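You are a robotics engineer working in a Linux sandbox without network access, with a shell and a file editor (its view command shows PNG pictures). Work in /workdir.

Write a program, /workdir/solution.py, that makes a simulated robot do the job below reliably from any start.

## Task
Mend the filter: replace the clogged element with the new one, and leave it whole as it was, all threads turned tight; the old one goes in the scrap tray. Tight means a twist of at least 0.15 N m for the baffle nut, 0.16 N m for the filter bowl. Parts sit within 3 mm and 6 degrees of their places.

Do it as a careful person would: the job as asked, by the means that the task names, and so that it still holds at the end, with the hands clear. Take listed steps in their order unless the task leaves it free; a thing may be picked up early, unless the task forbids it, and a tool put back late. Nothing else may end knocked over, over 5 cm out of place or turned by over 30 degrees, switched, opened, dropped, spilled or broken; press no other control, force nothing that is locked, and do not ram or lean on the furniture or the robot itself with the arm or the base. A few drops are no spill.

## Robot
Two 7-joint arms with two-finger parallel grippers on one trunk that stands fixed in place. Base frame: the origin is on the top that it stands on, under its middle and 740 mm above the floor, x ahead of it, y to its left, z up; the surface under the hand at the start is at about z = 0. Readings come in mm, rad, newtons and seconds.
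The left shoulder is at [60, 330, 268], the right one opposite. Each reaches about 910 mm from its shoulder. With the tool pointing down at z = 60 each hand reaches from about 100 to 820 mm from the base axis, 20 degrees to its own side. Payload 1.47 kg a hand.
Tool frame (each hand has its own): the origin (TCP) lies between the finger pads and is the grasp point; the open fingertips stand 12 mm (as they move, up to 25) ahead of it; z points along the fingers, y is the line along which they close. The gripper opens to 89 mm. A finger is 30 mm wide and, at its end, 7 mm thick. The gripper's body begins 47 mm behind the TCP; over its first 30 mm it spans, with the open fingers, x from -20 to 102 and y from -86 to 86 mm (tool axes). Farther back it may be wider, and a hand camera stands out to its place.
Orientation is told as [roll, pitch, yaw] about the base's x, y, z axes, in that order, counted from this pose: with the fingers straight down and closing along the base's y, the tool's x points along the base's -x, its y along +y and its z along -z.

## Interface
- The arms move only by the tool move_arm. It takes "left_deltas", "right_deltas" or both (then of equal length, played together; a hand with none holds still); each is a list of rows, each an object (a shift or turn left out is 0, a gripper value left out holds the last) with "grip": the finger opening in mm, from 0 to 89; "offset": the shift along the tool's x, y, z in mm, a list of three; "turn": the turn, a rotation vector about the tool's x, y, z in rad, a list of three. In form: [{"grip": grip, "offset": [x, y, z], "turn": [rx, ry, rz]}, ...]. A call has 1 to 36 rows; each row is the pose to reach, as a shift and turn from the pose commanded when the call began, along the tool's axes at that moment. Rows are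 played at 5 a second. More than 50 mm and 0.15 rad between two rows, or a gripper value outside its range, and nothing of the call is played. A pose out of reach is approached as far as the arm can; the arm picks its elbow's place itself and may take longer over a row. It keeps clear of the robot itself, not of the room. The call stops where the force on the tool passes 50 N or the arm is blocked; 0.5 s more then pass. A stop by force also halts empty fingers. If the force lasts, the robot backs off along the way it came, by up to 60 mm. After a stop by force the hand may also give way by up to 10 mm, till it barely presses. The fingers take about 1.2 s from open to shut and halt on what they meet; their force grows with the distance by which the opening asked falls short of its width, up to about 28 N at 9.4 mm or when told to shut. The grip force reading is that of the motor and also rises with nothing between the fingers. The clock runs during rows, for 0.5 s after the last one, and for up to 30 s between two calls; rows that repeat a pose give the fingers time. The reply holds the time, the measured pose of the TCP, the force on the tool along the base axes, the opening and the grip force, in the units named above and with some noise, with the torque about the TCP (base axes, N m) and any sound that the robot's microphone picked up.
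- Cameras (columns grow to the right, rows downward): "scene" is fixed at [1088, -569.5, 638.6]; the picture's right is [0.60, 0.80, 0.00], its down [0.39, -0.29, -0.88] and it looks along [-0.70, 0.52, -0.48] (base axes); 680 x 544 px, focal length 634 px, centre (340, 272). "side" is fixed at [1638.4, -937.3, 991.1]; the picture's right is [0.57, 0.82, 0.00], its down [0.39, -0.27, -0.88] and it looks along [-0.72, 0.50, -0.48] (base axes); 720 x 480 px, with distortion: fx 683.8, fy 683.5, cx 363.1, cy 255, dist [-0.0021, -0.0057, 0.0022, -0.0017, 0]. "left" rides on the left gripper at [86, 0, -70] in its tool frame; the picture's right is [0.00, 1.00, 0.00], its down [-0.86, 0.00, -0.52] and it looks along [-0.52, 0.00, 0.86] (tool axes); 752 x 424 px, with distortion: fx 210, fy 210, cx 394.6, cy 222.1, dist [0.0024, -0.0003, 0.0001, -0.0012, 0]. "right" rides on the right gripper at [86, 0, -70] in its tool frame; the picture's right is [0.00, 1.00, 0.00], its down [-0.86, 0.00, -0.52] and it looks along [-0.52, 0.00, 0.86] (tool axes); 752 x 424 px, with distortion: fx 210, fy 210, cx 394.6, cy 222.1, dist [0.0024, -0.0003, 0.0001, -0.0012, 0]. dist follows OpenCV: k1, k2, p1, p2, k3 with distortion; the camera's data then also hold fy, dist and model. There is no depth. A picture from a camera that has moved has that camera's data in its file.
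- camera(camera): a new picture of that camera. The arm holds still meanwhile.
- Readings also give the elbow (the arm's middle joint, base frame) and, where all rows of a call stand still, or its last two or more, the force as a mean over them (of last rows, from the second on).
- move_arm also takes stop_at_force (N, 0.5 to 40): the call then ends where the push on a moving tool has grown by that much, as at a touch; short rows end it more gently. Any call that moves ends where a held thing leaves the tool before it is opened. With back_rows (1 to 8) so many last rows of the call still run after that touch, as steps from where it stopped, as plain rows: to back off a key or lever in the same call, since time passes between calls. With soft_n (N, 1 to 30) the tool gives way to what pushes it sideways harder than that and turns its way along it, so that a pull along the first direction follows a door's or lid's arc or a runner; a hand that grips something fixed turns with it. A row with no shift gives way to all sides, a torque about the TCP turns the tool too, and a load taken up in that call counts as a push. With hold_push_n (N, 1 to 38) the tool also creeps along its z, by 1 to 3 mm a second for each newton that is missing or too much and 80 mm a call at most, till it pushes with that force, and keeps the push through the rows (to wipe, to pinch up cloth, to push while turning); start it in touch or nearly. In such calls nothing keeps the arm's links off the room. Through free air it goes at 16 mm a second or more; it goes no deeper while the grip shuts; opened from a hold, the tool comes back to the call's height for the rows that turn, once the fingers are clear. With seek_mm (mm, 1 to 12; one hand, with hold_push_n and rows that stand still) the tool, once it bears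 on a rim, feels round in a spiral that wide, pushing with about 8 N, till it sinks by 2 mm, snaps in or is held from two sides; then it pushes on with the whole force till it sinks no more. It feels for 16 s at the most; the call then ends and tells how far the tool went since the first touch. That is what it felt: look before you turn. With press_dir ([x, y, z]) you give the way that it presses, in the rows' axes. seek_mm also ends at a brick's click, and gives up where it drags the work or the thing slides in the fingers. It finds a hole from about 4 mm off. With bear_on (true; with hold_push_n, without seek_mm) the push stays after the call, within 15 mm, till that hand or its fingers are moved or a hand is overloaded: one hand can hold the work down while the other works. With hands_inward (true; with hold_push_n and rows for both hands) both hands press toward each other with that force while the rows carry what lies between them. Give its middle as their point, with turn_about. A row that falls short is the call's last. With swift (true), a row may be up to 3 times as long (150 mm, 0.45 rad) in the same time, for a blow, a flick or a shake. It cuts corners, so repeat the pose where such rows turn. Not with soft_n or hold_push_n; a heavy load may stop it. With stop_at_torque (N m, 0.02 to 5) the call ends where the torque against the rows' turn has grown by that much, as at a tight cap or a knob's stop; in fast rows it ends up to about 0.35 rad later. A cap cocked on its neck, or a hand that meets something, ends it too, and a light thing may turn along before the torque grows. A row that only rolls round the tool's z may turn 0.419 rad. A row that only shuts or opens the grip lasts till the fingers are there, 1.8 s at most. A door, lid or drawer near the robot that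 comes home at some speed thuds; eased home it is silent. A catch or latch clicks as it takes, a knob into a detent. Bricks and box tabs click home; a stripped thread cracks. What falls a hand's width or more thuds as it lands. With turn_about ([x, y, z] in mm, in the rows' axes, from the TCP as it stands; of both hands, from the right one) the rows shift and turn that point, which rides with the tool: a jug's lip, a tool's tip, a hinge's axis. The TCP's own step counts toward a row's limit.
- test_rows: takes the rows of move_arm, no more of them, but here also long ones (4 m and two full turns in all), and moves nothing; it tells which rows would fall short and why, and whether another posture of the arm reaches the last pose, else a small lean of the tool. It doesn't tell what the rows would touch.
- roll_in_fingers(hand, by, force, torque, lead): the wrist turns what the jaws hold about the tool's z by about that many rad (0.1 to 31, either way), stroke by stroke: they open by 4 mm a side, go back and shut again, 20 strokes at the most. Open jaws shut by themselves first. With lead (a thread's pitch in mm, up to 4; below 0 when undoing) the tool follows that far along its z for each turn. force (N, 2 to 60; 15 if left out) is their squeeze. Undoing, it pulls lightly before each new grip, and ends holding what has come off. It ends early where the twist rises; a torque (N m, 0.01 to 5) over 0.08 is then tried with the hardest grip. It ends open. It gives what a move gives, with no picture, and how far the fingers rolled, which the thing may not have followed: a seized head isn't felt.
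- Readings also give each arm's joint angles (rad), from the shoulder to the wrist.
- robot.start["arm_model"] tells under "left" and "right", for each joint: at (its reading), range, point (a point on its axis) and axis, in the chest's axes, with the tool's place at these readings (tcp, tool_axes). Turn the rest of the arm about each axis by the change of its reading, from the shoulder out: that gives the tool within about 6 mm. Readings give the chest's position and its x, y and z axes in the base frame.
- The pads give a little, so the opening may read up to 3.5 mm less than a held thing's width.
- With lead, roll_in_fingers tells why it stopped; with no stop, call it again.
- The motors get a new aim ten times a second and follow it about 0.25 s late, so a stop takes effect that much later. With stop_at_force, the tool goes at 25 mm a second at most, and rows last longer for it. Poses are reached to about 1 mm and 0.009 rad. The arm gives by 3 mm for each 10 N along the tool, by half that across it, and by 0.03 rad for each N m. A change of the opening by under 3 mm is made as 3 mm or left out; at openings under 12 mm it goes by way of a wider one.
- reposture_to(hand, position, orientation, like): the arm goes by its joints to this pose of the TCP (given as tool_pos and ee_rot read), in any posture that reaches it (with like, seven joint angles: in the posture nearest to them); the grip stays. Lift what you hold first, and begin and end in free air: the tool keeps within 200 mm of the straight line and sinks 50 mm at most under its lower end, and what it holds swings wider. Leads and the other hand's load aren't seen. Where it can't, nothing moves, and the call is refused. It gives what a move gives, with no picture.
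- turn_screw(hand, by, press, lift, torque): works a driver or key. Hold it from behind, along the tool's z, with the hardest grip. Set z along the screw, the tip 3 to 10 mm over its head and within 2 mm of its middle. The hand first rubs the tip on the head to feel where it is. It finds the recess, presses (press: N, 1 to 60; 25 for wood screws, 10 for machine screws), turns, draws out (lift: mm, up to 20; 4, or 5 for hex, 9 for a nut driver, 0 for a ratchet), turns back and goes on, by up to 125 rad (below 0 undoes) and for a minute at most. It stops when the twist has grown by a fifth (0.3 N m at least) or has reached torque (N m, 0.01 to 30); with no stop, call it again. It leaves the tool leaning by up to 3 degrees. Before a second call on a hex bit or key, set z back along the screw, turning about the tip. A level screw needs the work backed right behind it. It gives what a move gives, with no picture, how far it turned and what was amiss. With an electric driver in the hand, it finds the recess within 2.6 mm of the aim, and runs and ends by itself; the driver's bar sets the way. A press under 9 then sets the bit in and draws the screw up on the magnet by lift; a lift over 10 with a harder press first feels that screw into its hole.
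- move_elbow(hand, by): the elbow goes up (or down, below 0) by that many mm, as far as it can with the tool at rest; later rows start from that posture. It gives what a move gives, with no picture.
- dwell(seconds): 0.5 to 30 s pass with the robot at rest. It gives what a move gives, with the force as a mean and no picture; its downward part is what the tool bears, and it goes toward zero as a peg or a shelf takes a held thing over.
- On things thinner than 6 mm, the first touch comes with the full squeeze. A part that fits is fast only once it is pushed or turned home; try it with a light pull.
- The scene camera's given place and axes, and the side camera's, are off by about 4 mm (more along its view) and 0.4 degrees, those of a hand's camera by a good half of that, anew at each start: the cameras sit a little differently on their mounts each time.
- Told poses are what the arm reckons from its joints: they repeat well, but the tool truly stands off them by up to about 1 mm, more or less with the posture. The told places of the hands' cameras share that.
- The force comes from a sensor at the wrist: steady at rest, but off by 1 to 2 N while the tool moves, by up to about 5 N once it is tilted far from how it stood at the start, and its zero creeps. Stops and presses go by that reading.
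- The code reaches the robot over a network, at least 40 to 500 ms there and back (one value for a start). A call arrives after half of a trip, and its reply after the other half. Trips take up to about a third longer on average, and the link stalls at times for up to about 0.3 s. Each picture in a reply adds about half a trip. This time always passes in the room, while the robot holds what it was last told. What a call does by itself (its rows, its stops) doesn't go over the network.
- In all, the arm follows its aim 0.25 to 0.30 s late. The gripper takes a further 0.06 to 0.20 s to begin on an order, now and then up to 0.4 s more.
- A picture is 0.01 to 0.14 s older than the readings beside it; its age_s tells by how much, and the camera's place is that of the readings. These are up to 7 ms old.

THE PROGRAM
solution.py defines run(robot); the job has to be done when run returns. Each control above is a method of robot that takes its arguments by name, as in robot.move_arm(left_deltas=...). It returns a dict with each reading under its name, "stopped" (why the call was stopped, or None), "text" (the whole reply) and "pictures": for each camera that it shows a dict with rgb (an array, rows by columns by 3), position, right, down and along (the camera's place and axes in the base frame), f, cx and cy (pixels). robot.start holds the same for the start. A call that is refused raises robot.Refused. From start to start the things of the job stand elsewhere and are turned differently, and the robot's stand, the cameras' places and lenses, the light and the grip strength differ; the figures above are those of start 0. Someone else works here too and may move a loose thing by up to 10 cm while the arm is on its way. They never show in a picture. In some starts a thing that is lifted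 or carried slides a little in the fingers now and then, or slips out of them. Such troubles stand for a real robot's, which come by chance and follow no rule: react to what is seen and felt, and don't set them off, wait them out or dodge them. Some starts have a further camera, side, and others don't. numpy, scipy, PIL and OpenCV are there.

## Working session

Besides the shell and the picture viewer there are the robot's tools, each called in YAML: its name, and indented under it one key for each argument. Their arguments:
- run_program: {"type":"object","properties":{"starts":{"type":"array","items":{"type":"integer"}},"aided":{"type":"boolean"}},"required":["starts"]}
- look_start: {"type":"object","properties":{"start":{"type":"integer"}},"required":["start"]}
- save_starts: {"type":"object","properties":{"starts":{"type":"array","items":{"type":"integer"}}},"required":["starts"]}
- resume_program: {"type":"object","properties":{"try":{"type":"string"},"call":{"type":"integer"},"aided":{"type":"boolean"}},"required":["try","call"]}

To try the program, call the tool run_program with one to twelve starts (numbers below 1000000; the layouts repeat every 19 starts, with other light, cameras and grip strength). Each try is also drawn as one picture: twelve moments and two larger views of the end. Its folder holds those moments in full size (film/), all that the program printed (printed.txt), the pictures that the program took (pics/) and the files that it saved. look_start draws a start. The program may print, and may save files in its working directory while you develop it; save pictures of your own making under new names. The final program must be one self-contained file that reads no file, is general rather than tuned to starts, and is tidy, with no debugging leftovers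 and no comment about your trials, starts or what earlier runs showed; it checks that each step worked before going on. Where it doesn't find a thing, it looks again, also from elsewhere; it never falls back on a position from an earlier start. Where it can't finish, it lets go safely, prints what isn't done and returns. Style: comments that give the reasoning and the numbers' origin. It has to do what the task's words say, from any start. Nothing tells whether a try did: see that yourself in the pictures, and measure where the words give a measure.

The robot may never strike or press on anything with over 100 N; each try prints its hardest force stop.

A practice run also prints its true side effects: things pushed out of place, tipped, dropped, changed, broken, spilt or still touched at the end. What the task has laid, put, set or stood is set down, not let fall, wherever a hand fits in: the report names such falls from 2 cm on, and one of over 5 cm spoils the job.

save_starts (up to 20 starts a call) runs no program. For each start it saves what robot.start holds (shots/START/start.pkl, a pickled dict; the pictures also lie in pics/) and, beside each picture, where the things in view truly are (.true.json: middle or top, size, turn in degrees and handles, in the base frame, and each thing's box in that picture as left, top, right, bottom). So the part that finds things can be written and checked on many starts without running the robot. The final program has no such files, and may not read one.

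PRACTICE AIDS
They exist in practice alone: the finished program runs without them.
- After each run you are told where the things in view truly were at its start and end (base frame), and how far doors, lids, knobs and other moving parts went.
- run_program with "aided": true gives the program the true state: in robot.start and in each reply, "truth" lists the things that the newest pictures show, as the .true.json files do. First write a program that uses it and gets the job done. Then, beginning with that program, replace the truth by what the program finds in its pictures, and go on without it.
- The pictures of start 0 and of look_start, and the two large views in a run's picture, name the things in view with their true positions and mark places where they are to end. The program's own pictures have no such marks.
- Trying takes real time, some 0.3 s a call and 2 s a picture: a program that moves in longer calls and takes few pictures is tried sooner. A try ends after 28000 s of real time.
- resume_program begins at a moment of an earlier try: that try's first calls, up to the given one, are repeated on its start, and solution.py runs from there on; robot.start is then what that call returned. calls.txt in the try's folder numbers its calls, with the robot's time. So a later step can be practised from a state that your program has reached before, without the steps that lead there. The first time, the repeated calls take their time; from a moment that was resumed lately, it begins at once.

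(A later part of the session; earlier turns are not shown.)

```bash
cd /workdir && sed -n 270,520p src/f_job.py; cat dev/shim.py dev/drops.py
```

```text
    def height_of(self, arm, part, pose, most):
        """Feels with both fingertips how high over its seat a threaded part is, or None if it isn't there."""
        width, face = part.face
        home = part.seat + face + tip_reach(width)
        arm.level(pose, home + most + 5)
        arm.open(width)
        high = arm.touch(pose, home)
        arm.level(pose, arm.pos[2] + 6)
        return high

    def roll(self, arm, part, by, force, **limit):
        reply = self.link.move("roll_in_fingers", hand=arm.side, by=by, force=force, lead=np.sign(by) * part.pitch, **limit)
        return abs(reply["fingers rolled"]), reply["stopped"] or ""

    def unscrew(self, arm, part, high):
        """Rolls to just short of the thread's end and then across it: let go right there, a part may jam askew."""
        left, stop = 2 * np.pi * (part.rest - high) / part.pitch - 1.5, ""
        while left > 0.1 and (not stop or "too hard" in stop):
            # A moderate squeeze undoes a thread that is just tight; the hardest is for when that gets nowhere.
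            by = -min(left, 31)
            turn, stop = self.roll(arm, part, -1, 55, torque=0.8) if stop else self.roll(arm, part, by, 30)
            left -= max(turn, 0.5)
        if not stop:
            _, stop = self.roll(arm, part, -2 * np.pi, 30)
        if "come off" not in stop or abs(arm.width - part.width) > 3:
            raise Setback(f"the {part.name} doesn't come off its thread")

    def take_off(self, arm, part, tilt=0.0):
        width = part.width + 26
        pose = self.over_filter(arm, part, width, tilt)
        high = self.height_of(arm, part, pose, part.rim) if part.pitch else 0.0
        if high is not None:
            self.home_heights.setdefault(part, high)
            arm.open(width)
            if arm.feel(pose, pose[2] + high, 6) and arm.feel(pose, pose[2] + high, 8):
                raise Setback(f"the fingers didn't get down round the {part.name}")
        if high is None or not arm.close_on(part):
            self.bench.stack.remove(part)
            raise Setback(f"the {part.name} isn't on the filter")
        if part.pitch:
            self.unscrew(arm, part, high - self.home_heights[part])
        self.bench.stack.remove(part)
        arm.held, arm.lean = part, tilt
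        # Slowly at first, for the guard's catch; on the way up the wrist turns back to the middle of its range.
        arm.level(arm.pose, arm.pos[2] + 20, 5)
        stop = arm.level(pose, pose[2] + self.bench.stack_top + 20 - part.seat)
        if stop:
            raise Setback(f"the {part.name} doesn't lift off: {stop}")

    def lower_on(self, arm, part, pose, gripped):
        """Lowers the held part till it rests on its thread, catch or seat.

        If it stops high, it has either slid down in the fingers or stands off centre on the rim or the stud. Only then
        does it feel its way, for one that is on already would be dragged askew.
        """
        rest, limit = pose[2] + part.rest, min(0.45 * (part.rim - part.rest), 3)
        arm.level(pose, min(pose[2] + part.rim + part.give, arm.pos[2]))
        high = arm.touch(pose, rest)
        if high is not None and high > limit:
            # Comparing two looks cancels the camera's errors.
            slid = self.in_hand(arm, gripped + 3 * UP, (0.3, 0.3, 5))[2] - gripped[2]
            if slid > part.height / 4:
                raise Setback(f"the {part.name} has slid too far in the fingers")
            if high - slid > limit:
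                arm.play([{}] * 5, hold_push_n=6, seek_mm=4)
            high = arm.pos[2] - rest - slid
        if high is None or high > limit + 0.7:
            raise Setback(f"the {part.name} didn't go on")

    def screw_home(self, arm, part, pose):
        """A thread that binds early is crossed, so the twist counts only with the part back at its old height."""
        thread, rolled, stop = 2 * np.pi * part.rest / part.pitch, 0.0, ""
        while not stop and rolled < thread + 15:
            turn, stop = self.roll(arm, part, 31, 30, torque=HOME_TORQUE)
            rolled += max(turn, 1)
        seated = "torque" in stop and rolled > thread / 2
        if seated:
            # The pads may slip just short of this twist, so it needn't be reached; a second go gains a few degrees.
            for _ in range(2):
                self.roll(arm, part, 1, 30, torque=TIGHT_TORQUE)
        high = self.height_of(arm, part, pose, part.rim)
        if not seated or high is None or high - self.home_heights[part] > 1.5:
            raise Setback(f"the {part.name} didn't screw home")

    def snap_home(self, arm, part, pose, snaps):
        """The catch takes 17 to 24 N, more than the grip is sure to hold, so the fingertips press on the rim.

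        At 30 N they would be wedged off it. They are a close fit round the bowl, and open before they rise.
        """
        width, face = part.face
        rim = part.seat + part.rest + face + tip_reach(width)
        arm.level(pose, rim + 8)
        arm.open(width)
        arm.level(pose, rim + 1)
        for push in (18, 21, 24, 27):
            if self.link.snaps == snaps:
                arm.play([{}] * 8, hold_push_n=push)
        arm.play([{}] * 8, hold_push_n=1)
        arm.open(part.width + 12)

    # ----- The steps -----

    def grasp(self, part, tilt=0.0):
        """Gets a part into a hand from wherever it is; gives that arm."""
        self.locate(part)
        for arm in self.arms:
            if arm.held is part:
                return arm
        if part in self.bench.stack:
            self.take_off(self.workers[0], part, tilt)
            return self.workers[0]
        for arm, leans in product(self.workers, (STANDING_LEANS, LYING_LEANS)):
            if self.pick(arm, part, leans):
                self.lift(arm)
                return arm
        del self.bench.places[part]
        raise Setback(f"the {part.name} is out of reach")

    def set_aside(self, part, for_arms=()):
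        """Stands a part on the bench, or lays it there if it is held so that it can't be stood."""
        arm = self.grasp(part)
        tilt, height = arm.lean, part.hold
        if not within_tilt(tilt):
            tilt -= np.sign(tilt) * np.pi / 2
            height = part.lying_hold(tilt)
        users, tilts = {arm, self.workers[0], *for_arms}, {0, tilt, *(TILT_RANGE if tilt != arm.lean else ())}
        if not self.put_down(arm, lambda: arm.around(self.free_spots(users, tilts) + UP * height, [tilt])):
            raise Setback(f"there is no way to set the {part.name} down")

    def turn_over(self, part):
        """Lays down a part that stands on its head; it is then stood up like any other."""
        self.set_aside(part)
        arm = self.workers[0]
        if self.pick(arm, part, TILT_RANGE):
            arm.lean -= np.sign(arm.lean) * np.pi
            self.lift(arm)
            self.set_aside(part)

    def scrap(self, part):
        if TRAY not in self.bench.places:
            self.survey([TRAY])
        self.locate(part)
        if part not in self.bench.places or self.bench.off_tray(self.bench.places[part]) > 0:
            # The element is gripped at the tilt that the hand will have in the tray, so that it stands up there.
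            plan = self.workers[0].plan(self.tray_aims(self.workers[0], TILTS), HOVER, part.width + 12)
            arm = self.grasp(part, plan[1][4] if plan else 0.0)
            if not any(self.put_down(arm, lambda: self.tray_aims(arm, tilts), TRAY) for tilts in ([arm.lean], TILTS)):
                self.set_aside(part, self.workers)
                arm = self.workers[-1]
                if self.pick(arm, part, TILTS):
                    self.lift(arm)
                    self.put_down(arm, lambda: self.tray_aims(arm, TILTS), TRAY)
        if part not in self.bench.places or self.bench.off_tray(self.bench.places[part]) > 0:
            raise Setback(f"the {part.name} isn't in the tray")

    def pick_straight(self, arm, part):
        """Grips a part upright and from straight above, by way of better places if need be."""
        for _ in range(4):
            self.locate(part)
            if part in self.bench.places and self.pick(arm, part, [0.0]):
                return
            self.set_aside(part)
        raise Setback(f"the {part.name} can't be gripped from above")

    def mount(self, part):
        arm = self.workers[0]
        self.pick_straight(arm, part)
        gripped = self.in_hand(arm, UP * (PAD_AHEAD + part.hold), (2.5, 2.5))
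        self.lift(arm)
        pose = self.over_filter(arm, part, part.width)
        snaps = self.link.snaps
        self.lower_on(arm, part, pose, gripped)
        self.bench.stack.append(part)
        arm.held = None
        if part.pitch:
            self.screw_home(arm, part, pose)
        else:
            arm.open(part.width + 12)
        if part is GUARD:
            self.snap_home(arm, part, pose, snaps)
        arm.level(pose, self.bench.stack_top + 45)
        if part is GUARD and self.link.snaps == snaps:
            # Its two ends look alike, but only one has the catch; after a fall it may be the wrong way up.
            self.turn_over(part)
            raise Setback(f"the {part.name} didn't snap home")

    def back_off(self, unwind):
        """After a setback: frees an empty hand from whatever it has closed on, and raises it clear of everything."""
        for arm in self.arms:
            if arm.pos[2] < 245:
                if not arm.held:
                    arm.open(arm.width + 14)
                if arm.level(arm.pose, 250):
                    arm.level(arm.pose, 250)
            if unwind and arm.pos[2] < 500:
                arm.unwind()

    def insist(self, step, *arguments):
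        """Tries a step up to eight times. A setback that comes twice running may be due to the arm's posture."""
        last, again = None, False
        for _ in range(8):
            try:
                if last:
                    self.back_off(unwind=again)
                return step(*arguments)
            except Setback as setback:
                print(f"Setback: {setback}.")
                last, again = str(setback), str(setback) == last and not again
        raise Setback(last)

    def mend(self):
        self.insist(self.get_bearings)
        while self.to_do:
            _, part, step = self.to_do[0]
            self.insist(step, part)
            del self.to_do[0]

    def withdraw(self):
        """Sets down what is still held and takes the hands away."""
        for arm in self.arms:
            if arm.held:
                self.set_aside(arm.held)
        for arm in self.arms:
            arm.park()


def run(robot):
    job = Job(robot)
    try:
        job.mend()
        print("The filter is mended.")
    except Setback:
        print("Not done: " + "; ".join(f"{verb} {part.name}" for verb, part, _ in job.to_do) + ".")
        job.insist(lambda: job.back_off(False))
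    try:
        job.insist(job.withdraw)
    except Setback:
        print("The hands couldn't be taken away.")


# ======== practice shim ========
import pickle, time, builtins, traceback, functools
_run = run
_LOG = open('log.txt', 'w')
def log(*a): builtins.print(*a, file=_LOG, flush=True)
def print(*a): builtins.print(*a); log(*a)
SHOTS = []; JOB = []
def _fmt(x):
    if isinstance(x, Thing): return x.name
    if isinstance(x, Arm): return x.side
    if isinstance(x, (np.ndarray, float)): return str(np.round(x, 2).tolist())
    if isinstance(x, tuple) and len(x) < 3: return '(' + ','.join(map(_fmt, x)) + ')'
    return str(x)[:60] if isinstance(x, (str, int, bool, np.bool_, type(None))) else '_'
def _trace(cls, name, before=False):
    f = getattr(cls, name)
    def g(self, *a, **k):
        if before: log('>>', name, *map(_fmt, a))
        t = time.process_time(); r = f(self, *a, **k)
        if not before: log('--', name, *map(_fmt, a), '->', _fmt(r if name != 'plan' or r is None else r[1]), f'cpu {time.process_time() - t:.1f}')
        return r
    setattr(cls, name, g)
for n in ('turn_over', 'snap_home', 'set_aside', 'scrap', 'mount', 'pick', 'take_off', 'put_down', 'survey', 'locate', 'back_off'): _trace(Job, n, True)
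for n in ('in_hand', 'height_of', 'roll', 'review'): _trace(Job, n)
for n in ('plan', 'touch', 'go_to'): _trace(Arm, n)
_fit, _search = fit, search
_depth = [0]
def fit(thing, views, guess, spread, passes=2):
    r = _fit(thing, views, guess, spread, passes)
    if not _depth[0]: log('   fit', thing.name, _fmt(r[0][:len(spread)]), 'd', _fmt(r[0][:3] - np.array(guess)[:3]), f's={r[1]:.2f}')
    return r
def search(thing, views, guesses, turn):
    _depth[0] = 1; r = _search(thing, views, guesses, turn); _depth[0] = 0
    log('   search', thing.name, len(guesses), _fmt(r[0]), f's={r[1]:.2f}'); return r
_look = Job.look
def look(self, arm):
    ask = self.link.ask
    def spy(c, **k):
        r = ask(c, **k)
        import sys
        SHOTS.append(dict(tag=sys._getframe(3).f_code.co_name, pic=r['pictures'][arm.side], cam=arm.side, side=arm.side, pos=arm.pos, axes=arm.axes, width=arm.width, mount=arm.mount, held=arm.held and arm.held.name, truth={t['name']: t for t in r.get('truth', [])}, places={t.name: p for t, p in self.bench.places.items()}))
        log('   shot', len(SHOTS) - 1); return r
    self.link.ask = spy
    try: return _look(self, arm)
    finally: del self.link.ask
Job.look = look
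_move = Link.move
def move(self, control, **k):
    r = _move(self, control, **k)
    for a in JOB[0].arms:
        if a.side + '_deltas' in k or k.get('hand') == a.side:
            extra = [l[:150] for l in r['text'].split('\n') if not l.startswith(('stops so far', 'left_', 'right_', 'chest', 'time_s', 'left joints', 'right joints'))]
            p = a.pose
            log(f"  {r['time_s']} {a.side[0]} {control[:4]} {np.round(p[:3], 1).tolist()} roll={p[3] - a.bearing(p):.2f} t={p[4]:.2f} w={a.width} F={r[a.side + '_force']} J={np.round(a.read('joint angles')[[0, 2, 4]], 1).tolist()}", extra or '')
    return r
Link.move = move
_lower_on = Job.lower_on
def lower_on(self, arm, part, pose, gripped):
    _lower_on(self, arm, part, pose, gripped)
    log('   SLIDE', part.name, _fmt(self.in_hand(arm, gripped + 3 * UP, (0.3, 0.3, 5)) - gripped), 'high', _fmt(arm.pos[2] - pose[2] - part.rest))
Job.lower_on = lower_on
_trace(Arm, 'unwind', True)
_init = Job.__init__
def init(self, robot): JOB.append(self); _init(self, robot)
Job.__init__ = init
def run(robot):
    try:
        _run(robot)
        if 'after' in globals(): after(JOB[0], robot)
    except Exception:
        print(traceback.format_exc()[-900:])
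    finally:
        log('CPU', time.process_time()); pickle.dump(SHOTS, open('shots.pkl', 'wb'))


# forced drops in mid-carry
_travel = Arm.travel
DROPS = {}
def travel(self, way, width):
    if 'rng' not in DROPS:
        DROPS['rng'] = rng = np.random.default_rng(int(self.link.robot.start['left_tool_pos'][0] * 10 + self.link.robot.start['right_tool_pos'][2] * 1000))
        DROPS['todo'] = [DROP_PARTS[i] for i in rng.permutation(len(DROP_PARTS))[:DROP_COUNT]]
    rng = DROPS['rng']
    if self.held and self.held in DROPS['todo'] and (self.held in (OLD, NEW) or self.held not in DROPS and rng.random() < .5 or self.held in DROPS):
        part = self.held
        DROPS['todo'].remove(part)
        poses = self.spaced(way, 30, 0.13, ease=True)
        k = int(len(poses) * rng.uniform(0.15, 0.7))
        rows = self.rows_to(poses[:k + 4][:30])
        rows[min(k, len(rows) - 2)]['grip'] = part.width + 10
        rows += [dict(rows[-1], grip=part.width + 10)] * 2 + [dict(rows[-1], grip=0)] * 3
        try: self.play(rows)
        finally:
            self.link.robot.dwell(seconds=2)
            t = [t for t in self.link.robot.camera(camera='scene').get('truth', []) if t['name'] == part.name]
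            print('DROPPED', part.name, 'from', np.round(poses[min(k + 1, len(poses) - 1)][:3]), 'to', t and (t[0]['centre'], t[0]['tilt']))
    if self.held: DROPS[self.held] = 1
    return _travel(self, way, width)
Arm.travel = travel
DROP_PARTS, DROP_COUNT = [GUARD, BOWL, OLD, NEW], 1
```

```bash
cd /workdir && ls dev dev/src_027 && diff <(cat dev/src_027/*.py) <(cat src/*.py) | head -120; ls runs | tail -20
```

```text
dev:
a.png
after_break.py
aid_job.py
b.png
build.sh
data.py
drops.py
exp_goto.py
exp_reach.py
exp_torque.py
exp_unwind.py
geo.py
inhand.py
lib0.py
mosaic.py
old
ortho.py
ortho2.py
plan.py
shim.py
show.py
src_024
src_027
sum.sh
t_lie.py
t_lost.py
t_old.py
v.py

dev/src_027:
a_head.py
c_arm.py
d_view.py
e_eyes.py
f_job.py
9a10
> from copy import copy
11c12
< from itertools import cycle
---
> from itertools import cycle, product
83a85,88
>     def shown(self, tilt):
>         """The patches worth matching. The flat ends of a lying thing are seen edge on, if at all."""
>         return [patch for patch in self.patches if not tilt or np.ptp(patch[0][:, 2]) > 0]
> 
96a102,110
>     @property
>     def give(self):
>         """How far it may slide down in the fingers and still be held."""
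>         return max(20, self.height / 3)
> 
>     def lying_hold(self, tilt):
>         """Height of the pads' middle when it lies. The fingertips reach 13.5 farther and 15 to each side."""
>         return max(self.radius, 3.5 + 13.5 * np.cos(tilt) + 15 * abs(np.sin(tilt)))
> 
150a165,180
>     def behind_leaflet(self, points):
>         """How far points lie behind the leaflet's foot. A wall runs along the filter's plate 270 or more behind it."""
>         if LEAFLET not in self.places:
>             return np.full(points.shape[:-1], -1000.0)
>         foot = self.local(FILTER, self.places[LEAFLET])[1]
>         return (self.local(FILTER, points)[1] - foot) * np.sign(foot)
> 
>     def decoys(self, wanted):
>         """Bodies that could be taken for a wanted thing: the leaflet's drawings, and other parts with a margin."""
>         bodies = [placed(SHEET, pose) for thing, pose in self.places.items() if thing is LEAFLET and thing is not wanted]
>         if isinstance(wanted, Part):
>             poses = {part: self.places[FILTER] + (0, 0, part.seat, 0, 0) for part in self.stack} | self.places
>             bodies += [placed(round_body((part.radius + 4, 0), (part.radius + 4, part.height + 4)), pose)
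>                        for part, pose in poses.items() if isinstance(part, Part) and part is not wanted]
>         return bodies
> 
193a224,225
> # Tilted any farther, the camera or the wrist would meet the bench before the fingers reach a low part.
> TILT_RANGE = np.radians([-30, 60])
197a230,233
> def within_tilt(tilt):
>     return (tilt > TILT_RANGE[0] - 0.01) & (tilt < TILT_RANGE[1] + 0.01)
> 
> 
355c391,392
<         usable &= poses[:, 2] + (axes[:, 2] @ hand_points(width).T).min(axis=1) > 2
---
>         usable &= within_tilt(poses[:, 4]) & (poses[:, 2] + (axes[:, 2] @ hand_points(width).T).min(axis=1) > 2)
>         usable &= np.maximum(self.bench.behind_leaflet(poses), self.bench.behind_leaflet(self.wrist(poses))) < 170
440c477,479
<             raise Setback(f"the {self.side} arm can't get out of the way")
---
>             self.unwind()
>             if not self.go_to(place, place[2], roll):
>                 raise Setback(f"the {self.side} arm can't get out of the way")
443,447c482,489
<         """High over the bench, brings the joints back to the plain posture with the elbow straight up."""
<         self.follow([self.pose + (0, 0, 420 - self.pos[2], 0, 0)], 30)
<         bearing = self.bearing(self.pos)
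<         place = at(self.shoulder + np.clip(self.distance(self.pos), 300, 550) * heading(bearing), 450)
<         like = [-bearing * np.sign(self.shoulder[1]), 0, 0, 1.4, 0, 1.5, 0]
---
>         """Brings the joints back to the plain posture, with the elbow straight up.
> 
>         With the hand 470 from the shoulder the upper arm stands upright, and can roll over with the hand nearly still.
>         """
>         place = at(self.shoulder + 470 * heading(self.home), 380)
>         for z in (self.pos[2], place[2]):
>             self.go_to(place, z, np.pi)
>         like = [-self.home * np.sign(self.shoulder[1]), 0, 0, 1.4, 0, 1.5, 0]
449c491
<                        orientation=[0.0, 0.0, float(wrap(bearing + np.pi))], like=[float(angle) for angle in like])
---
>                        orientation=[0.0, 0.0, float(wrap(self.home + np.pi))], like=[float(angle) for angle in like])
536a579,585
>     def without(self, bodies):
>         view = copy(self)
>         view.clear = self.clear.copy()
>         for points in bodies:
>             view.hide(points)
>         return view
> 
573c622,623
<     for points, colour in thing.patches:
---
>     patches = thing.shown(poses[0, 4])
>     for points, colour in patches:
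586c636
<     return total / np.maximum(seen + 0.1 * len(thing.patches), len(thing.patches))
---
>     return total / np.maximum(seen + 0.1 * len(patches), len(patches))
605c655
< def edge_matcher(thing, view, values, steps):
---
> def edge_matcher(patches, view, values, steps):
611,612c661,662
<     points, inward = (np.vstack(x) for x in zip(*[outline(view, patch, values) for patch, _ in thing.patches]))
<     colours = np.repeat([colour for _, colour in thing.patches], OUTLINE_POINTS, axis=0)
---
>     points, inward = (np.vstack(x) for x in zip(*[outline(view, patch, values) for patch, _ in patches]))
>     colours = np.repeat([colour for _, colour in patches], OUTLINE_POINTS, axis=0)
633c683
<     steps = np.diag(spread)[spread > 0]
---
>     patches, steps = thing.shown(guess[4]), np.diag(spread)[spread > 0]
638c688
<         matchers = [m for m in (edge_matcher(thing, view, guess + anchor @ steps, steps) for view in views) if m]
---
>         matchers = [m for m in (edge_matcher(patches, view, guess + anchor @ steps, steps) for view in views) if m]
649,650c699,701
<     evidence = (sharp + coloured)[chosen[0]] / 2
<     return guess + best @ steps, evidence.sum() / max(len(evidence), 0.83 * OUTLINE_POINTS * len(thing.patches))
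---
>     # A lying thing has fewer outlines, which match more easily.
>     evidence = (sharp + coloured)[chosen[0]] / 2 * (0.75 if guess[4] else 1)
>     return guess + best @ steps, evidence.sum() / max(len(evidence), 0.83 * OUTLINE_POINTS * len(patches))
678,679c729,732
< # A lying part is stood up by turning the hand from one of these tilts to the other. The camera allows no lower one.
027_start93
027_start94
028_start200
028_start201
028_start202
028_start203
029_start114
029_start115
029_start116
029_start117
029_start118
029_start119
029_start120
029_start121
029_start122
029_start123
029_start131
029_start132
030_start123
031_start123
```

```bash
cd /workdir && grep -n "def unscrew" -A32 dev/src_027/f_job.py; for r in runs/026_start88 runs/026_start89 runs/024_start76; do echo $r; grep -n "roll\b\|-- roll\|height_of" $r/log.txt | grep -v "move" | cut -c1-260 | head -24; done
```

```text
274:    def unscrew(self, arm, part):
275-        """A moderate squeeze undoes a thread that is just tight; the hardest is for when that gets nowhere."""
276-        thread, rolled, stop = 2 * np.pi * part.rest / part.pitch, 0.0, ""
277-        while rolled < 2 * thread + 20:
278-            hard = stop or rolled > thread + 8
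279-            turn, stop = self.roll(arm, part, -31, 55, torque=0.8) if hard else self.roll(arm, part, -31, 30)
280-            rolled += max(turn, 5)
281-            if "come off" in stop and abs(arm.width - part.width) < 3:
282-                return
283-        raise Setback(f"the {part.name} doesn't come off its thread")
284-
285-    def take_off(self, arm, part, tilt=0.0):
286-        width = part.width + 26
287-        pose = self.over_filter(arm, part, width, tilt)
288-        high = self.height_of(arm, part, pose, part.rim) if part.pitch else 0.0
289-        if high is not None:
290-            self.home_heights.setdefault(part, high)
291-            arm.open(width)
292-            if arm.feel(pose, pose[2] + high, 6) and arm.feel(pose, pose[2] + high, 8):
293-                raise Setback(f"the fingers didn't get down round the {part.name}")
294-        if high is None or not arm.close_on(part):
295-            self.bench.stack.remove(part)
296-            raise Setback(f"the {part.name} isn't on the filter")
297-        if part.pitch:
298-            self.unscrew(arm, part)
299-        self.bench.stack.remove(part)
300-        arm.held, arm.lean = part, tilt
301-        # Slowly at first, for the guard's catch; on the way up the wrist turns back to the middle of its range.
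302-        arm.level(arm.pose, arm.pos[2] + 20, 5)
303-        stop = arm.level(pose, pose[2] + self.bench.stack_top + 20 - part.seat)
304-        if stop:
305-            raise Setback(f"the {part.name} doesn't lift off: {stop}")
306-
runs/026_start88
63:-- height_of right filter bowl [500.26, -57.58, 125.0, 3.7, 0.0] 11 -> -0.8 cpu 0.0
67:  145.7 r roll [500.5, -57.5, 129.0] roll=5.76 t=0.00 w=69.6 F=[0.2, 0.1, -0.8] J=[0.3, 0.3, -0.1] ['fingers rolled: -12.06', 'strokes: 6']
68:-- roll right filter bowl -31 30 -> (12.06,) cpu 0.0
69:  193.2 r roll [498.8, -57.8, 136.7] roll=5.93 t=-0.00 w=46.5 F=[0.0, 0.4, -0.9] J=[0.1, 0.5, -0.2] ['fingers rolled: -9.599', 'strokes: 4', 'stopped: it has come off its thread and is still held']
70:-- roll right filter bowl -31 30 -> (9.6,it has come off its thread and is still held) cpu 0.0
103:-- height_of right baffle nut [500.26, -57.58, 125.0, 3.7, 0.0] 9 -> -1.1 cpu 0.0
107:  295.0 r roll [499.7, -57.6, 126.0] roll=6.46 t=-0.01 w=37.2 F=[0.0, 0.1, -0.2] J=[-0.2, 0.8, -0.4] ['fingers rolled: -12.758', 'strokes: 6']
108:-- roll right baffle nut -31 30 -> (12.76,) cpu 0.0
109:  357.5 r roll [499.5, -58.1, 128.0] roll=6.46 t=-0.01 w=36.0 F=[-0.1, -0.3, -0.3] J=[-0.3, 0.9, -0.4] ['fingers rolled: -12.566', 'strokes: 5']
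110:-- roll right baffle nut -31 30 -> (12.57,) cpu 0.0
111:  417.6 r roll [499.5, -57.8, 134.8] roll=6.45 t=-0.00 w=23.7 F=[0.3, 0.0, -0.5] J=[-0.2, 0.9, -0.4] ['fingers rolled: -12.566', 'strokes: 5', 'stopped: it has come off its thread and is still held']
112:-- roll right baffle nut -31 30 -> (12.57,it has come off its thread and is still held) cpu 0.0
221:  583.4 r roll [499.1, -58.0, 126.8] roll=0.34 t=0.00 w=36.0 F=[-0.1, 0.0, 0.0] J=[0.6, -0.1, 0.0] ['fingers rolled: 18.5', 'strokes: 7']
222:-- roll right baffle nut 31 30 -> (18.5,) cpu 0.0
223:  647.3 r roll [499.6, -57.7, 124.1] roll=0.33 t=0.00 w=36.0 F=[0.0, -0.1, 0.0] J=[0.6, -0.1, 0.0] ['fingers rolled: 15.708', 'strokes: 6']
224:-- roll right baffle nut 31 30 -> (15.71,) cpu 0.0
225:  683.1 r roll [499.6, -57.6, 123.7] roll=3.94 t=0.00 w=36.9 F=[0.2, -0.2, 0.3] J=[0.2, 0.4, -0.1] ['fingers rolled: 3.595', 'strokes: 4', 'stopped: the twist at the wrist rose to the torque asked for']
226:-- roll right baffle nut 31 30 -> (3.6,the twist at the wrist rose to the torque asked for) cpu 0.0
227:  697.4 r roll [499.8, -57.6, 123.4] roll=3.85 t=0.01 w=37.5 F=[0.3, 0.0, -0.1] J=[0.2, 0.3, -0.1] ['fingers rolled: 0.489', 'strokes: 2', 'stopped: the twist at the wrist rose to the torque asked for']
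228:-- roll right baffle nut 1 30 -> (0.49,the twist at the wrist rose to the torque asked for) cpu 0.0
229:  713.7 r roll [499.9, -57.3, 123.3] roll=3.37 t=0.00 w=37.2 F=[0.5, -0.1, -0.2] J=[0.3, 0.3, -0.1] ['fingers rolled: 0.785', 'strokes: 2', 'stopped: the twist at the wrist rose to the torque asked for']
230:-- roll right baffle nut 1 30 -> (0.78,the twist at the wrist rose to the torque asked for) cpu 0.0
236:-- height_of right baffle nut [500.26, -57.58, 125.0, 3.7, 0.0] 9 -> -0.9 cpu 0.0
267:  815.4 r roll [499.9, -58.4, 126.3] roll=0.35 t=0.01 w=68.1 F=[0.4, -0.4, -0.1] J=[0.6, -0.1, 0.0] ['fingers rolled: 18.5', 'strokes: 7']
runs/026_start89
62:-- height_of right filter bowl [207.75, -216.98, 125.0, 3.79, 0.0] 11 -> -0.1 cpu 0.0
66:  156.8 r roll [207.1, -216.6, 129.3] roll=6.82 t=0.00 w=69.2 F=[0.1, 0.2, -0.4] J=[1.3, -0.7, -0.7] ['fingers rolled: -13.107', 'strokes: 6']
67:-- roll right filter bowl -31 30 -> (13.11,) cpu 0.0
68:  214.0 r roll [207.0, -217.0, 137.3] roll=6.82 t=0.01 w=46.8 F=[-0.8, -0.4, -0.6] J=[1.5, -0.8, -0.8] ['fingers rolled: -9.442', 'strokes: 6', 'stopped: it has come off its thread and is still held']
69:-- roll right filter bowl -31 30 -> (9.44,it has come off its thread and is still held) cpu 0.0
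102:-- height_of right baffle nut [207.75, -216.98, 125.0, 3.79, 0.0] 9 -> -0.4 cpu 0.0
106:  324.1 r roll [207.3, -217.0, 127.3] roll=6.80 t=0.00 w=37.2 F=[0.1, 0.1, 0.4] J=[1.3, -0.8, -0.7] ['fingers rolled: -16.232', 'strokes: 6']
107:-- roll right baffle nut -31 30 -> (16.23,) cpu 0.0
108:  386.2 r roll [207.0, -216.7, 130.3] roll=6.80 t=0.01 w=37.2 F=[0.2, 0.2, -0.1] J=[1.3, -0.7, -0.7] ['fingers rolled: -12.566', 'strokes: 5']
109:-- roll right baffle nut -31 30 -> (12.57,) cpu 0.0
110:  432.3 r roll [207.2, -217.6, 136.7] roll=6.99 t=0.01 w=23.5 F=[0.0, 0.3, -0.1] J=[1.6, -0.9, -0.9] ['fingers rolled: -9.599', 'strokes: 4', 'stopped: it has come off its thread and is still held']
111:-- roll right baffle nut -31 30 -> (9.6,it has come off its thread and is still held) cpu 0.0
230:  629.4 r roll [206.6, -217.0, 127.4] roll=-0.01 t=0.01 w=36.0 F=[0.0, 0.8, -0.1] J=[0.0, 0.7, 0.7] ['fingers rolled: 18.85', 'strokes: 7']
231:-- roll right baffle nut 31 30 -> (18.85,) cpu 0.0
232:  693.7 r roll [206.9, -216.8, 125.0] roll=0.32 t=0.01 w=36.0 F=[-0.4, 0.1, -0.2] J=[0.1, 0.7, 0.7] ['fingers rolled: 15.359', 'strokes: 6']
233:-- roll right baffle nut 31 30 -> (15.36,) cpu 0.0
234:  729.2 r roll [206.8, -216.9, 124.6] roll=4.00 t=-0.01 w=36.5 F=[-0.3, 0.3, -0.1] J=[0.8, -0.1, -0.1] ['fingers rolled: 3.246', 'strokes: 4', 'stopped: the twist at the wrist rose to the torque asked for']
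235:-- roll right baffle nut 31 30 -> (3.25,the twist at the wrist rose to the torque asked for) cpu 0.0
236:  744.1 r roll [206.5, -217.5, 124.2] roll=3.33 t=-0.01 w=37.2 F=[-0.4, 0.2, -0.1] J=[0.6, 0.0, 0.0] ['fingers rolled: 0.628', 'strokes: 2', 'stopped: the twist at the wrist rose to the torque asked for']
237:-- roll right baffle nut 1 30 -> (0.63,the twist at the wrist rose to the torque asked for) cpu 0.0
238:  752.4 r roll [206.2, -216.9, 124.1] roll=2.31 t=0.01 w=36.8 F=[-0.3, 0.4, 0.1] J=[0.4, 0.3, 0.3] ['fingers rolled: 0.995', 'strokes: 1']
239:-- roll right baffle nut 1 30 -> (1.0,) cpu 0.0
245:-- height_of right baffle nut [207.75, -216.98, 125.0, 3.79, 0.0] 9 -> 0.0 cpu 0.0
276:  854.5 r roll [206.7, -216.9, 126.8] roll=0.51 t=0.01 w=70.0 F=[-0.3, 0.7, -0.5] J=[0.1, 0.7, 0.7] ['fingers rolled: 18.326', 'strokes: 7']
runs/024_start76
59:-- height_of right filter bowl [500.25, -56.59, 125.0, 3.7, 0.0] 11 -> -0.8 cpu 0.0
63:  143.2 r roll [499.7, -57.2, 129.5] roll=5.95 t=-0.00 w=69.5 F=[-0.1, -0.3, 0.0] J=[0.2, 0.3, -0.1] ['fingers rolled: -12.235', 'strokes: 6']
64:-- roll right filter bowl -31 30 -> (12.24,) cpu 0.0
65:  191.0 r roll [498.8, -56.9, 137.8] roll=5.95 t=0.00 w=46.4 F=[-0.1, 0.0, -0.9] J=[0.1, 0.5, -0.2] ['fingers rolled: -9.425', 'strokes: 4', 'stopped: it has come off its thread and is still held']
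66:-- roll right filter bowl -31 30 -> (9.43,it has come off its thread and is still held) cpu 0.0
105:-- height_of right baffle nut [500.25, -56.59, 125.0, 3.7, 0.0] 9 -> -1.1 cpu 0.0
109:  305.6 r roll [500.0, -57.0, 127.7] roll=6.46 t=-0.01 w=37.2 F=[0.0, 0.0, -0.8] J=[-0.3, 0.9, -0.4] ['fingers rolled: -15.9', 'strokes: 7']
110:-- roll right baffle nut -31 30 -> (15.9,) cpu 0.0
111:  367.6 r roll [499.8, -57.1, 129.7] roll=6.46 t=0.00 w=36.0 F=[-0.3, 0.0, -0.9] J=[-0.3, 0.9, -0.4] ['fingers rolled: -12.566', 'strokes: 5']
112:-- roll right baffle nut -31 30 -> (12.57,) cpu 0.0
113:  413.6 r roll [499.9, -57.4, 137.2] roll=6.45 t=0.00 w=23.7 F=[0.1, 0.0, -0.8] J=[-0.2, 0.9, -0.4] ['fingers rolled: -9.425', 'strokes: 4', 'stopped: it has come off its thread and is still held']
114:-- roll right baffle nut -31 30 -> (9.43,it has come off its thread and is still held) cpu 0.0
234:  586.1 r roll [499.5, -57.2, 131.0] roll=0.34 t=0.01 w=36.8 F=[-0.2, 0.0, -0.6] J=[0.6, -0.1, 0.0] ['fingers rolled: 18.5', 'strokes: 7']
235:-- roll right baffle nut 31 30 -> (18.5,) cpu 0.0
236:  649.2 r roll [500.0, -57.0, 129.7] roll=0.33 t=0.01 w=37.6 F=[-0.3, 0.0, -0.7] J=[0.6, -0.1, 0.0] ['fingers rolled: 15.708', 'strokes: 6']
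237:-- roll right baffle nut 31 30 -> (15.71,) cpu 0.0
238:  695.2 r roll [499.6, -57.2, 128.2] roll=3.35 t=0.00 w=37.2 F=[-0.3, -0.1, -0.9] J=[0.3, 0.3, -0.1] ['fingers rolled: 6.336', 'strokes: 5', 'stopped: the twist at the wrist rose to the torque asked for']
239:-- roll right baffle nut 31 30 -> (6.34,the twist at the wrist rose to the torque asked for) cpu 0.0
240:  707.7 r roll [499.9, -56.9, 127.9] roll=3.25 t=0.00 w=36.4 F=[-0.4, 0.1, -0.7] J=[0.3, 0.3, -0.1] ['fingers rolled: 0.017', 'strokes: 2', 'stopped: the twist at the wrist rose to the torque asked for']
241:-- roll right baffle nut 1 30 -> (0.02,the twist at the wrist rose to the torque asked for) cpu 0.0
242:  723.6 r roll [499.4, -57.3, 127.3] roll=2.91 t=0.00 w=36.8 F=[-0.3, 0.0, -0.9] J=[0.3, 0.2, -0.1] ['fingers rolled: 0.995', 'strokes: 2']
243:-- roll right baffle nut 1 30 -> (1.0,) cpu 0.0
249:-- height_of right baffle nut [500.25, -56.59, 125.0, 3.7, 0.0] 9 -> -1.1 cpu 0.0
281:  823.7 r roll [500.3, -56.9, 126.7] roll=0.35 t=-0.01 w=68.0 F=[0.2, -0.1, -0.6] J=[0.6, -0.1, 0.0] ['fingers rolled: 18.5', 'strokes: 7']
```

```bash
cd /workdir && for r in runs/029_start*; do echo $r; grep -n "^-- roll\|^Setback\|DROPPED" $r/log.txt | cut -c1-200 | head -14; done
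```

```text
runs/029_start114
78:-- roll right filter bowl -17.35 30 -> (12.24,) cpu 0.0
80:-- roll right filter bowl -5.11 30 -> (5.11,) cpu 0.0
82:-- roll right filter bowl -6.28 30 -> (4.89,it has come off its thread and is still held) cpu 0.0
121:-- roll right baffle nut -31 30 -> (15.9,) cpu 0.0
123:-- roll right baffle nut -20.3 30 -> (15.71,) cpu 0.0
125:-- roll right baffle nut -4.59 30 -> (4.59,) cpu 0.0
127:-- roll right baffle nut -6.28 30 -> (4.89,it has come off its thread and is still held) cpu 0.0
192:DROPPED new element from [535. -51. 173.] to ([705.0, 68.0, 13.0], 90)
193:Setback: the new element slipped out of the fingers.
207:Setback: the new element isn't on the filter.
231:Setback: the new element is out of reach.
253:Setback: the new element is out of reach.
278:Setback: the new element is out of reach.
327:Setback: the new element is out of reach.
runs/029_start115
78:-- roll right filter bowl -17.35 30 -> (12.93,) cpu 0.0
80:-- roll right filter bowl -4.42 30 -> (4.42,) cpu 0.0
82:-- roll right filter bowl -6.28 30 -> (5.08,it has come off its thread and is still held) cpu 0.0
118:-- roll right baffle nut -31 30 -> (16.06,) cpu 0.0
120:-- roll right baffle nut -20.14 30 -> (12.57,) cpu 0.0
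122:-- roll right baffle nut -7.58 30 -> (7.58,) cpu 0.0
124:-- roll right baffle nut -6.28 30 -> (1.92,it has come off its thread and is still held) cpu 0.0
162:DROPPED clogged element from [196. -16. 160.] to ([200.0, -42.0, 67.0], 0)
163:Setback: the clogged element slipped out of the fingers.
225:Setback: the clogged element is out of reach.
284:Setback: the clogged element is out of reach.
302:Setback: the clogged element isn't where it was.
364:Setback: the clogged element is out of reach.
473:Setback: the baffle nut isn't where it was.
runs/029_start116
68:-- roll left filter bowl -17.35 30 -> (12.76,) cpu 0.0
70:-- roll left filter bowl -4.59 30 -> (4.59,) cpu 0.0
72:-- roll left filter bowl -6.28 30 -> (6.28,) cpu 0.0
73:Setback: the filter bowl doesn't come off its thread.
93:-- roll left filter bowl -6.28 30 -> (6.21,it has come off its thread and is still held) cpu 0.0
127:-- roll left baffle nut -31 30 -> (15.71,) cpu 0.0
129:-- roll left baffle nut -20.49 30 -> (12.57,) cpu 0.0
131:-- roll left baffle nut -7.93 30 -> (7.92,) cpu 0.0
133:-- roll left baffle nut -6.28 30 -> (4.36,it has come off its thread and is still held) cpu 0.0
231:Setback: the baffle nut isn't where it was.
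251:Setback: the baffle nut isn't where it was.
270:Setback: the baffle nut isn't where it was.
290:Setback: the baffle nut isn't where it was.
309:Setback: the baffle nut isn't where it was.
runs/029_start117
44:Setback: the bowl guard slipped out of the fingers.
99:-- roll right filter bowl -17.35 30 -> (13.11,) cpu 0.0
101:-- roll right filter bowl -4.24 30 -> (4.24,) cpu 0.0
103:-- roll right filter bowl -6.28 30 -> (2.09,it has come off its thread and is still held) cpu 0.0
138:-- roll right baffle nut -31 30 -> (16.23,) cpu 0.0
140:-- roll right baffle nut -19.97 30 -> (12.57,) cpu 0.0
142:-- roll right baffle nut -7.4 30 -> (7.4,) cpu 0.0
144:-- roll right baffle nut -6.28 30 -> (2.09,it has come off its thread and is still held) cpu 0.0
255:-- roll right baffle nut 31 30 -> (18.85,) cpu 0.0
257:-- roll right baffle nut 31 30 -> (15.36,) cpu 0.0
259:-- roll right baffle nut 31 30 -> (3.7,the twist at the wrist rose to the torque asked for) cpu 0.0
261:-- roll right baffle nut 1 30 -> (0.02,the twist at the wrist rose to the torque asked for) cpu 0.0
263:-- roll right baffle nut 1 30 -> (0.02,the twist at the wrist rose to the torque asked for) cpu 0.0
291:DROPPED filter bowl from [ 207. -188.  218.] to ([301.0, -209.0, 24.0], 90)
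runs/029_start118
45:DROPPED bowl guard from [ 474. -321.  186.] to ([477.0, -321.0, 32.0], 0)
46:Setback: the bowl guard slipped out of the fingers.
101:-- roll right filter bowl -17.35 30 -> (12.93,) cpu 0.0
103:-- roll right filter bowl -4.42 30 -> (4.42,) cpu 0.0
105:-- roll right filter bowl -6.28 30 -> (1.92,it has come off its thread and is still held) cpu 0.0
139:-- roll right baffle nut -31 30 -> (16.06,) cpu 0.0
141:-- roll right baffle nut -20.14 30 -> (15.71,) cpu 0.0
143:-- roll right baffle nut -4.43 30 -> (4.43,) cpu 0.0
145:-- roll right baffle nut -6.28 30 -> (1.92,it has come off its thread and is still held) cpu 0.0
258:-- roll right baffle nut 31 30 -> (19.2,) cpu 0.0
260:-- roll right baffle nut 31 30 -> (15.71,) cpu 0.0
262:-- roll right baffle nut 31 30 -> (2.34,the twist at the wrist rose to the torque asked for) cpu 0.0
264:-- roll right baffle nut 1 30 -> (1.0,) cpu 0.0
266:-- roll right baffle nut 1 30 -> (1.0,) cpu 0.0
runs/029_start119
64:-- roll left filter bowl -17.35 30 -> (12.58,) cpu 0.0
66:-- roll left filter bowl -4.77 30 -> (4.76,) cpu 0.0
68:-- roll left filter bowl -6.28 30 -> (4.71,it has come off its thread and is still held) cpu 0.0
75:DROPPED filter bowl from [532.  56. 209.] to ([391.0, -54.0, 24.0], 90)
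76:Setback: the filter bowl slipped out of the fingers.
142:-- roll left baffle nut -31 30 -> (15.88,) cpu 0.0
144:-- roll left baffle nut -20.32 30 -> (12.39,) cpu 0.0
146:-- roll left baffle nut -7.93 30 -> (7.92,) cpu 0.0
148:-- roll left baffle nut -6.28 30 -> (4.71,it has come off its thread and is still held) cpu 0.0
285:-- roll left baffle nut 31 30 -> (18.85,) cpu 0.0
287:-- roll left baffle nut 31 30 -> (15.71,) cpu 0.0
289:-- roll left baffle nut 31 30 -> (3.19,the twist at the wrist rose to the torque asked for) cpu 0.0
291:-- roll left baffle nut 1 30 -> (0.02,the twist at the wrist rose to the torque asked for) cpu 0.0
293:-- roll left baffle nut 1 30 -> (0.02,the twist at the wrist rose to the torque asked for) cpu 0.0
runs/029_start120
39:DROPPED bowl guard from [ 339. -129.  192.] to ([432.0, -221.0, 27.0], 90)
40:Setback: the bowl guard slipped out of the fingers.
94:-- roll right filter bowl -17.35 30 -> (13.11,) cpu 0.0
96:-- roll right filter bowl -4.24 30 -> (4.24,) cpu 0.0
98:-- roll right filter bowl -6.28 30 -> (5.25,it has come off its thread and is still held) cpu 0.0
132:-- roll right baffle nut -31 30 -> (16.23,) cpu 0.0
134:-- roll right baffle nut -19.97 30 -> (15.88,) cpu 0.0
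136:-- roll right baffle nut -4.09 30 -> (4.08,) cpu 0.0
138:-- roll right baffle nut -6.28 30 -> (2.09,it has come off its thread and is still held) cpu 0.0
254:-- roll right baffle nut 31 30 -> (19.55,) cpu 0.0
256:-- roll right baffle nut 31 30 -> (15.53,) cpu 0.0
258:-- roll right baffle nut 31 30 -> (2.3,the twist at the wrist rose to the torque asked for) cpu 0.0
260:-- roll right baffle nut 1 30 -> (0.0,the twist at the wrist rose to the torque asked for) cpu 0.0
262:-- roll right baffle nut 1 30 -> (0.78,the twist at the wrist rose to the torque asked for) cpu 0.0
runs/029_start121
73:-- roll right filter bowl -17.35 30 -> (12.93,) cpu 0.0
75:-- roll right filter bowl -4.42 30 -> (4.42,) cpu 0.0
77:-- roll right filter bowl -6.28 30 -> (5.06,it has come off its thread and is still held) cpu 0.0
110:-- roll right baffle nut -31 30 -> (16.06,) cpu 0.0
112:-- roll right baffle nut -20.14 30 -> (15.71,) cpu 0.0
114:-- roll right baffle nut -4.43 30 -> (4.43,) cpu 0.0
116:-- roll right baffle nut -6.28 30 -> (1.92,it has come off its thread and is still held) cpu 0.0
247:-- roll right baffle nut 31 30 -> (19.2,) cpu 0.0
249:-- roll right baffle nut 31 30 -> (15.71,) cpu 0.0
251:-- roll right baffle nut 31 30 -> (3.19,the twist at the wrist rose to the torque asked for) cpu 0.0
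253:-- roll right baffle nut 1 30 -> (0.02,the twist at the wrist rose to the torque asked for) cpu 0.0
255:-- roll right baffle nut 1 30 -> (0.02,the twist at the wrist rose to the torque asked for) cpu 0.0
285:DROPPED filter bowl from [ 327. -105.  213.] to ([315.0, -11.0, 24.0], 90)
286:Setback: the filter bowl slipped out of the fingers.
runs/029_start122
68:-- roll left filter bowl -17.35 30 -> (12.76,) cpu 0.0
70:-- roll left filter bowl -4.59 30 -> (4.59,) cpu 0.0
72:-- roll left filter bowl -6.28 30 -> (5.11,it turns too hard, or the strokes slip, at about 0.91 N m) cpu 0.0
73:Setback: the filter bowl doesn't come off its thread.
93:-- roll left filter bowl -6.28 30 -> (4.59,it turns too hard, or the strokes slip, at about 1.00 N m) cpu 0.0
94:Setback: the filter bowl doesn't come off its thread.
117:-- roll left filter bowl -6.28 30 -> (5.25,) cpu 0.0
118:Setback: the filter bowl doesn't come off its thread.
138:-- roll left filter bowl -6.28 30 -> (6.28,it has come off its thread and is still held) cpu 0.0
173:-- roll left baffle nut -31 30 -> (15.71,) cpu 0.0
175:-- roll left baffle nut -20.49 30 -> (12.57,) cpu 0.0
177:-- roll left baffle nut -7.93 30 -> (7.92,) cpu 0.0
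179:-- roll left baffle nut -6.28 30 -> (4.36,it has come off its thread and is still held) cpu 0.0
308:-- roll left baffle nut 31 30 -> (18.85,) cpu 0.0
runs/029_start123
64:-- roll left filter bowl -17.35 30 -> (12.76,) cpu 0.0
66:-- roll left filter bowl -4.59 30 -> (4.59,) cpu 0.0
68:-- roll left filter bowl -6.28 30 -> (4.75,it turns too hard, or the strokes slip, at about 0.91 N m) cpu 0.0
69:Setback: the filter bowl doesn't come off its thread.
89:-- roll left filter bowl -6.28 30 -> (3.19,it turns too hard, or the strokes slip, at about 0.89 N m) cpu 0.0
90:Setback: the filter bowl doesn't come off its thread.
113:-- roll left filter bowl -6.28 30 -> (5.57,) cpu 0.0
114:Setback: the filter bowl doesn't come off its thread.
134:-- roll left filter bowl -6.28 30 -> (6.28,) cpu 0.0
135:Setback: the filter bowl doesn't come off its thread.
158:-- roll left filter bowl -6.28 30 -> (6.28,) cpu 0.0
159:Setback: the filter bowl doesn't come off its thread.
179:-- roll left filter bowl -6.28 30 -> (6.25,it has come off its thread and is still held) cpu 0.0
211:-- roll left baffle nut -31 30 -> (15.71,) cpu 0.0
runs/029_start131
66:-- roll left filter bowl -17.35 30 -> (16.07,) cpu 0.0
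68:-- roll left filter bowl -1.28 30 -> (1.27,) cpu 0.0
70:-- roll left filter bowl -6.28 30 -> (4.01,it has come off its thread and is still held) cpu 0.0
107:-- roll left baffle nut -31 30 -> (16.06,) cpu 0.0
109:-- roll left baffle nut -20.14 30 -> (15.71,) cpu 0.0
111:-- roll left baffle nut -4.43 30 -> (4.43,) cpu 0.0
113:-- roll left baffle nut -6.28 30 -> (1.92,it has come off its thread and is still held) cpu 0.0
155:DROPPED clogged element from [228. 180. 158.] to ([229.0, 211.0, 17.0], 90)
156:Setback: the clogged element slipped out of the fingers.
231:-- roll left baffle nut 31 30 -> (19.2,) cpu 0.0
233:-- roll left baffle nut 31 30 -> (15.71,) cpu 0.0
235:-- roll left baffle nut 31 30 -> (2.34,the twist at the wrist rose to the torque asked for) cpu 0.0
237:-- roll left baffle nut 1 30 -> (0.61,the twist at the wrist rose to the torque asked for) cpu 0.0
239:-- roll left baffle nut 1 30 -> (1.0,) cpu 0.0
runs/029_start132
68:-- roll right filter bowl -17.35 30 -> (12.93,) cpu 0.0
70:-- roll right filter bowl -4.42 30 -> (4.42,) cpu 0.0
72:-- roll right filter bowl -6.28 30 -> (1.96,it turns too hard, or the strokes slip, at about 0.88 N m) cpu 0.0
73:Setback: the filter bowl doesn't come off its thread.
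93:-- roll right filter bowl -6.28 30 -> (3.56,it turns too hard, or the strokes slip, at about 0.88 N m) cpu 0.0
94:Setback: the filter bowl doesn't come off its thread.
117:-- roll right filter bowl -6.28 30 -> (3.51,it has come off its thread and is still held) cpu 0.0
152:-- roll right baffle nut -31 30 -> (16.06,) cpu 0.0
154:-- roll right baffle nut -20.14 30 -> (15.71,) cpu 0.0
156:-- roll right baffle nut -4.43 30 -> (4.43,) cpu 0.0
158:-- roll right baffle nut -6.28 30 -> (5.06,it has come off its thread and is still held) cpu 0.0
200:DROPPED clogged element from [214.   7. 160.] to ([388.0, 203.0, 17.0], 0)
201:Setback: the clogged element slipped out of the fingers.
221:Setback: the clogged element isn't where it was.
```

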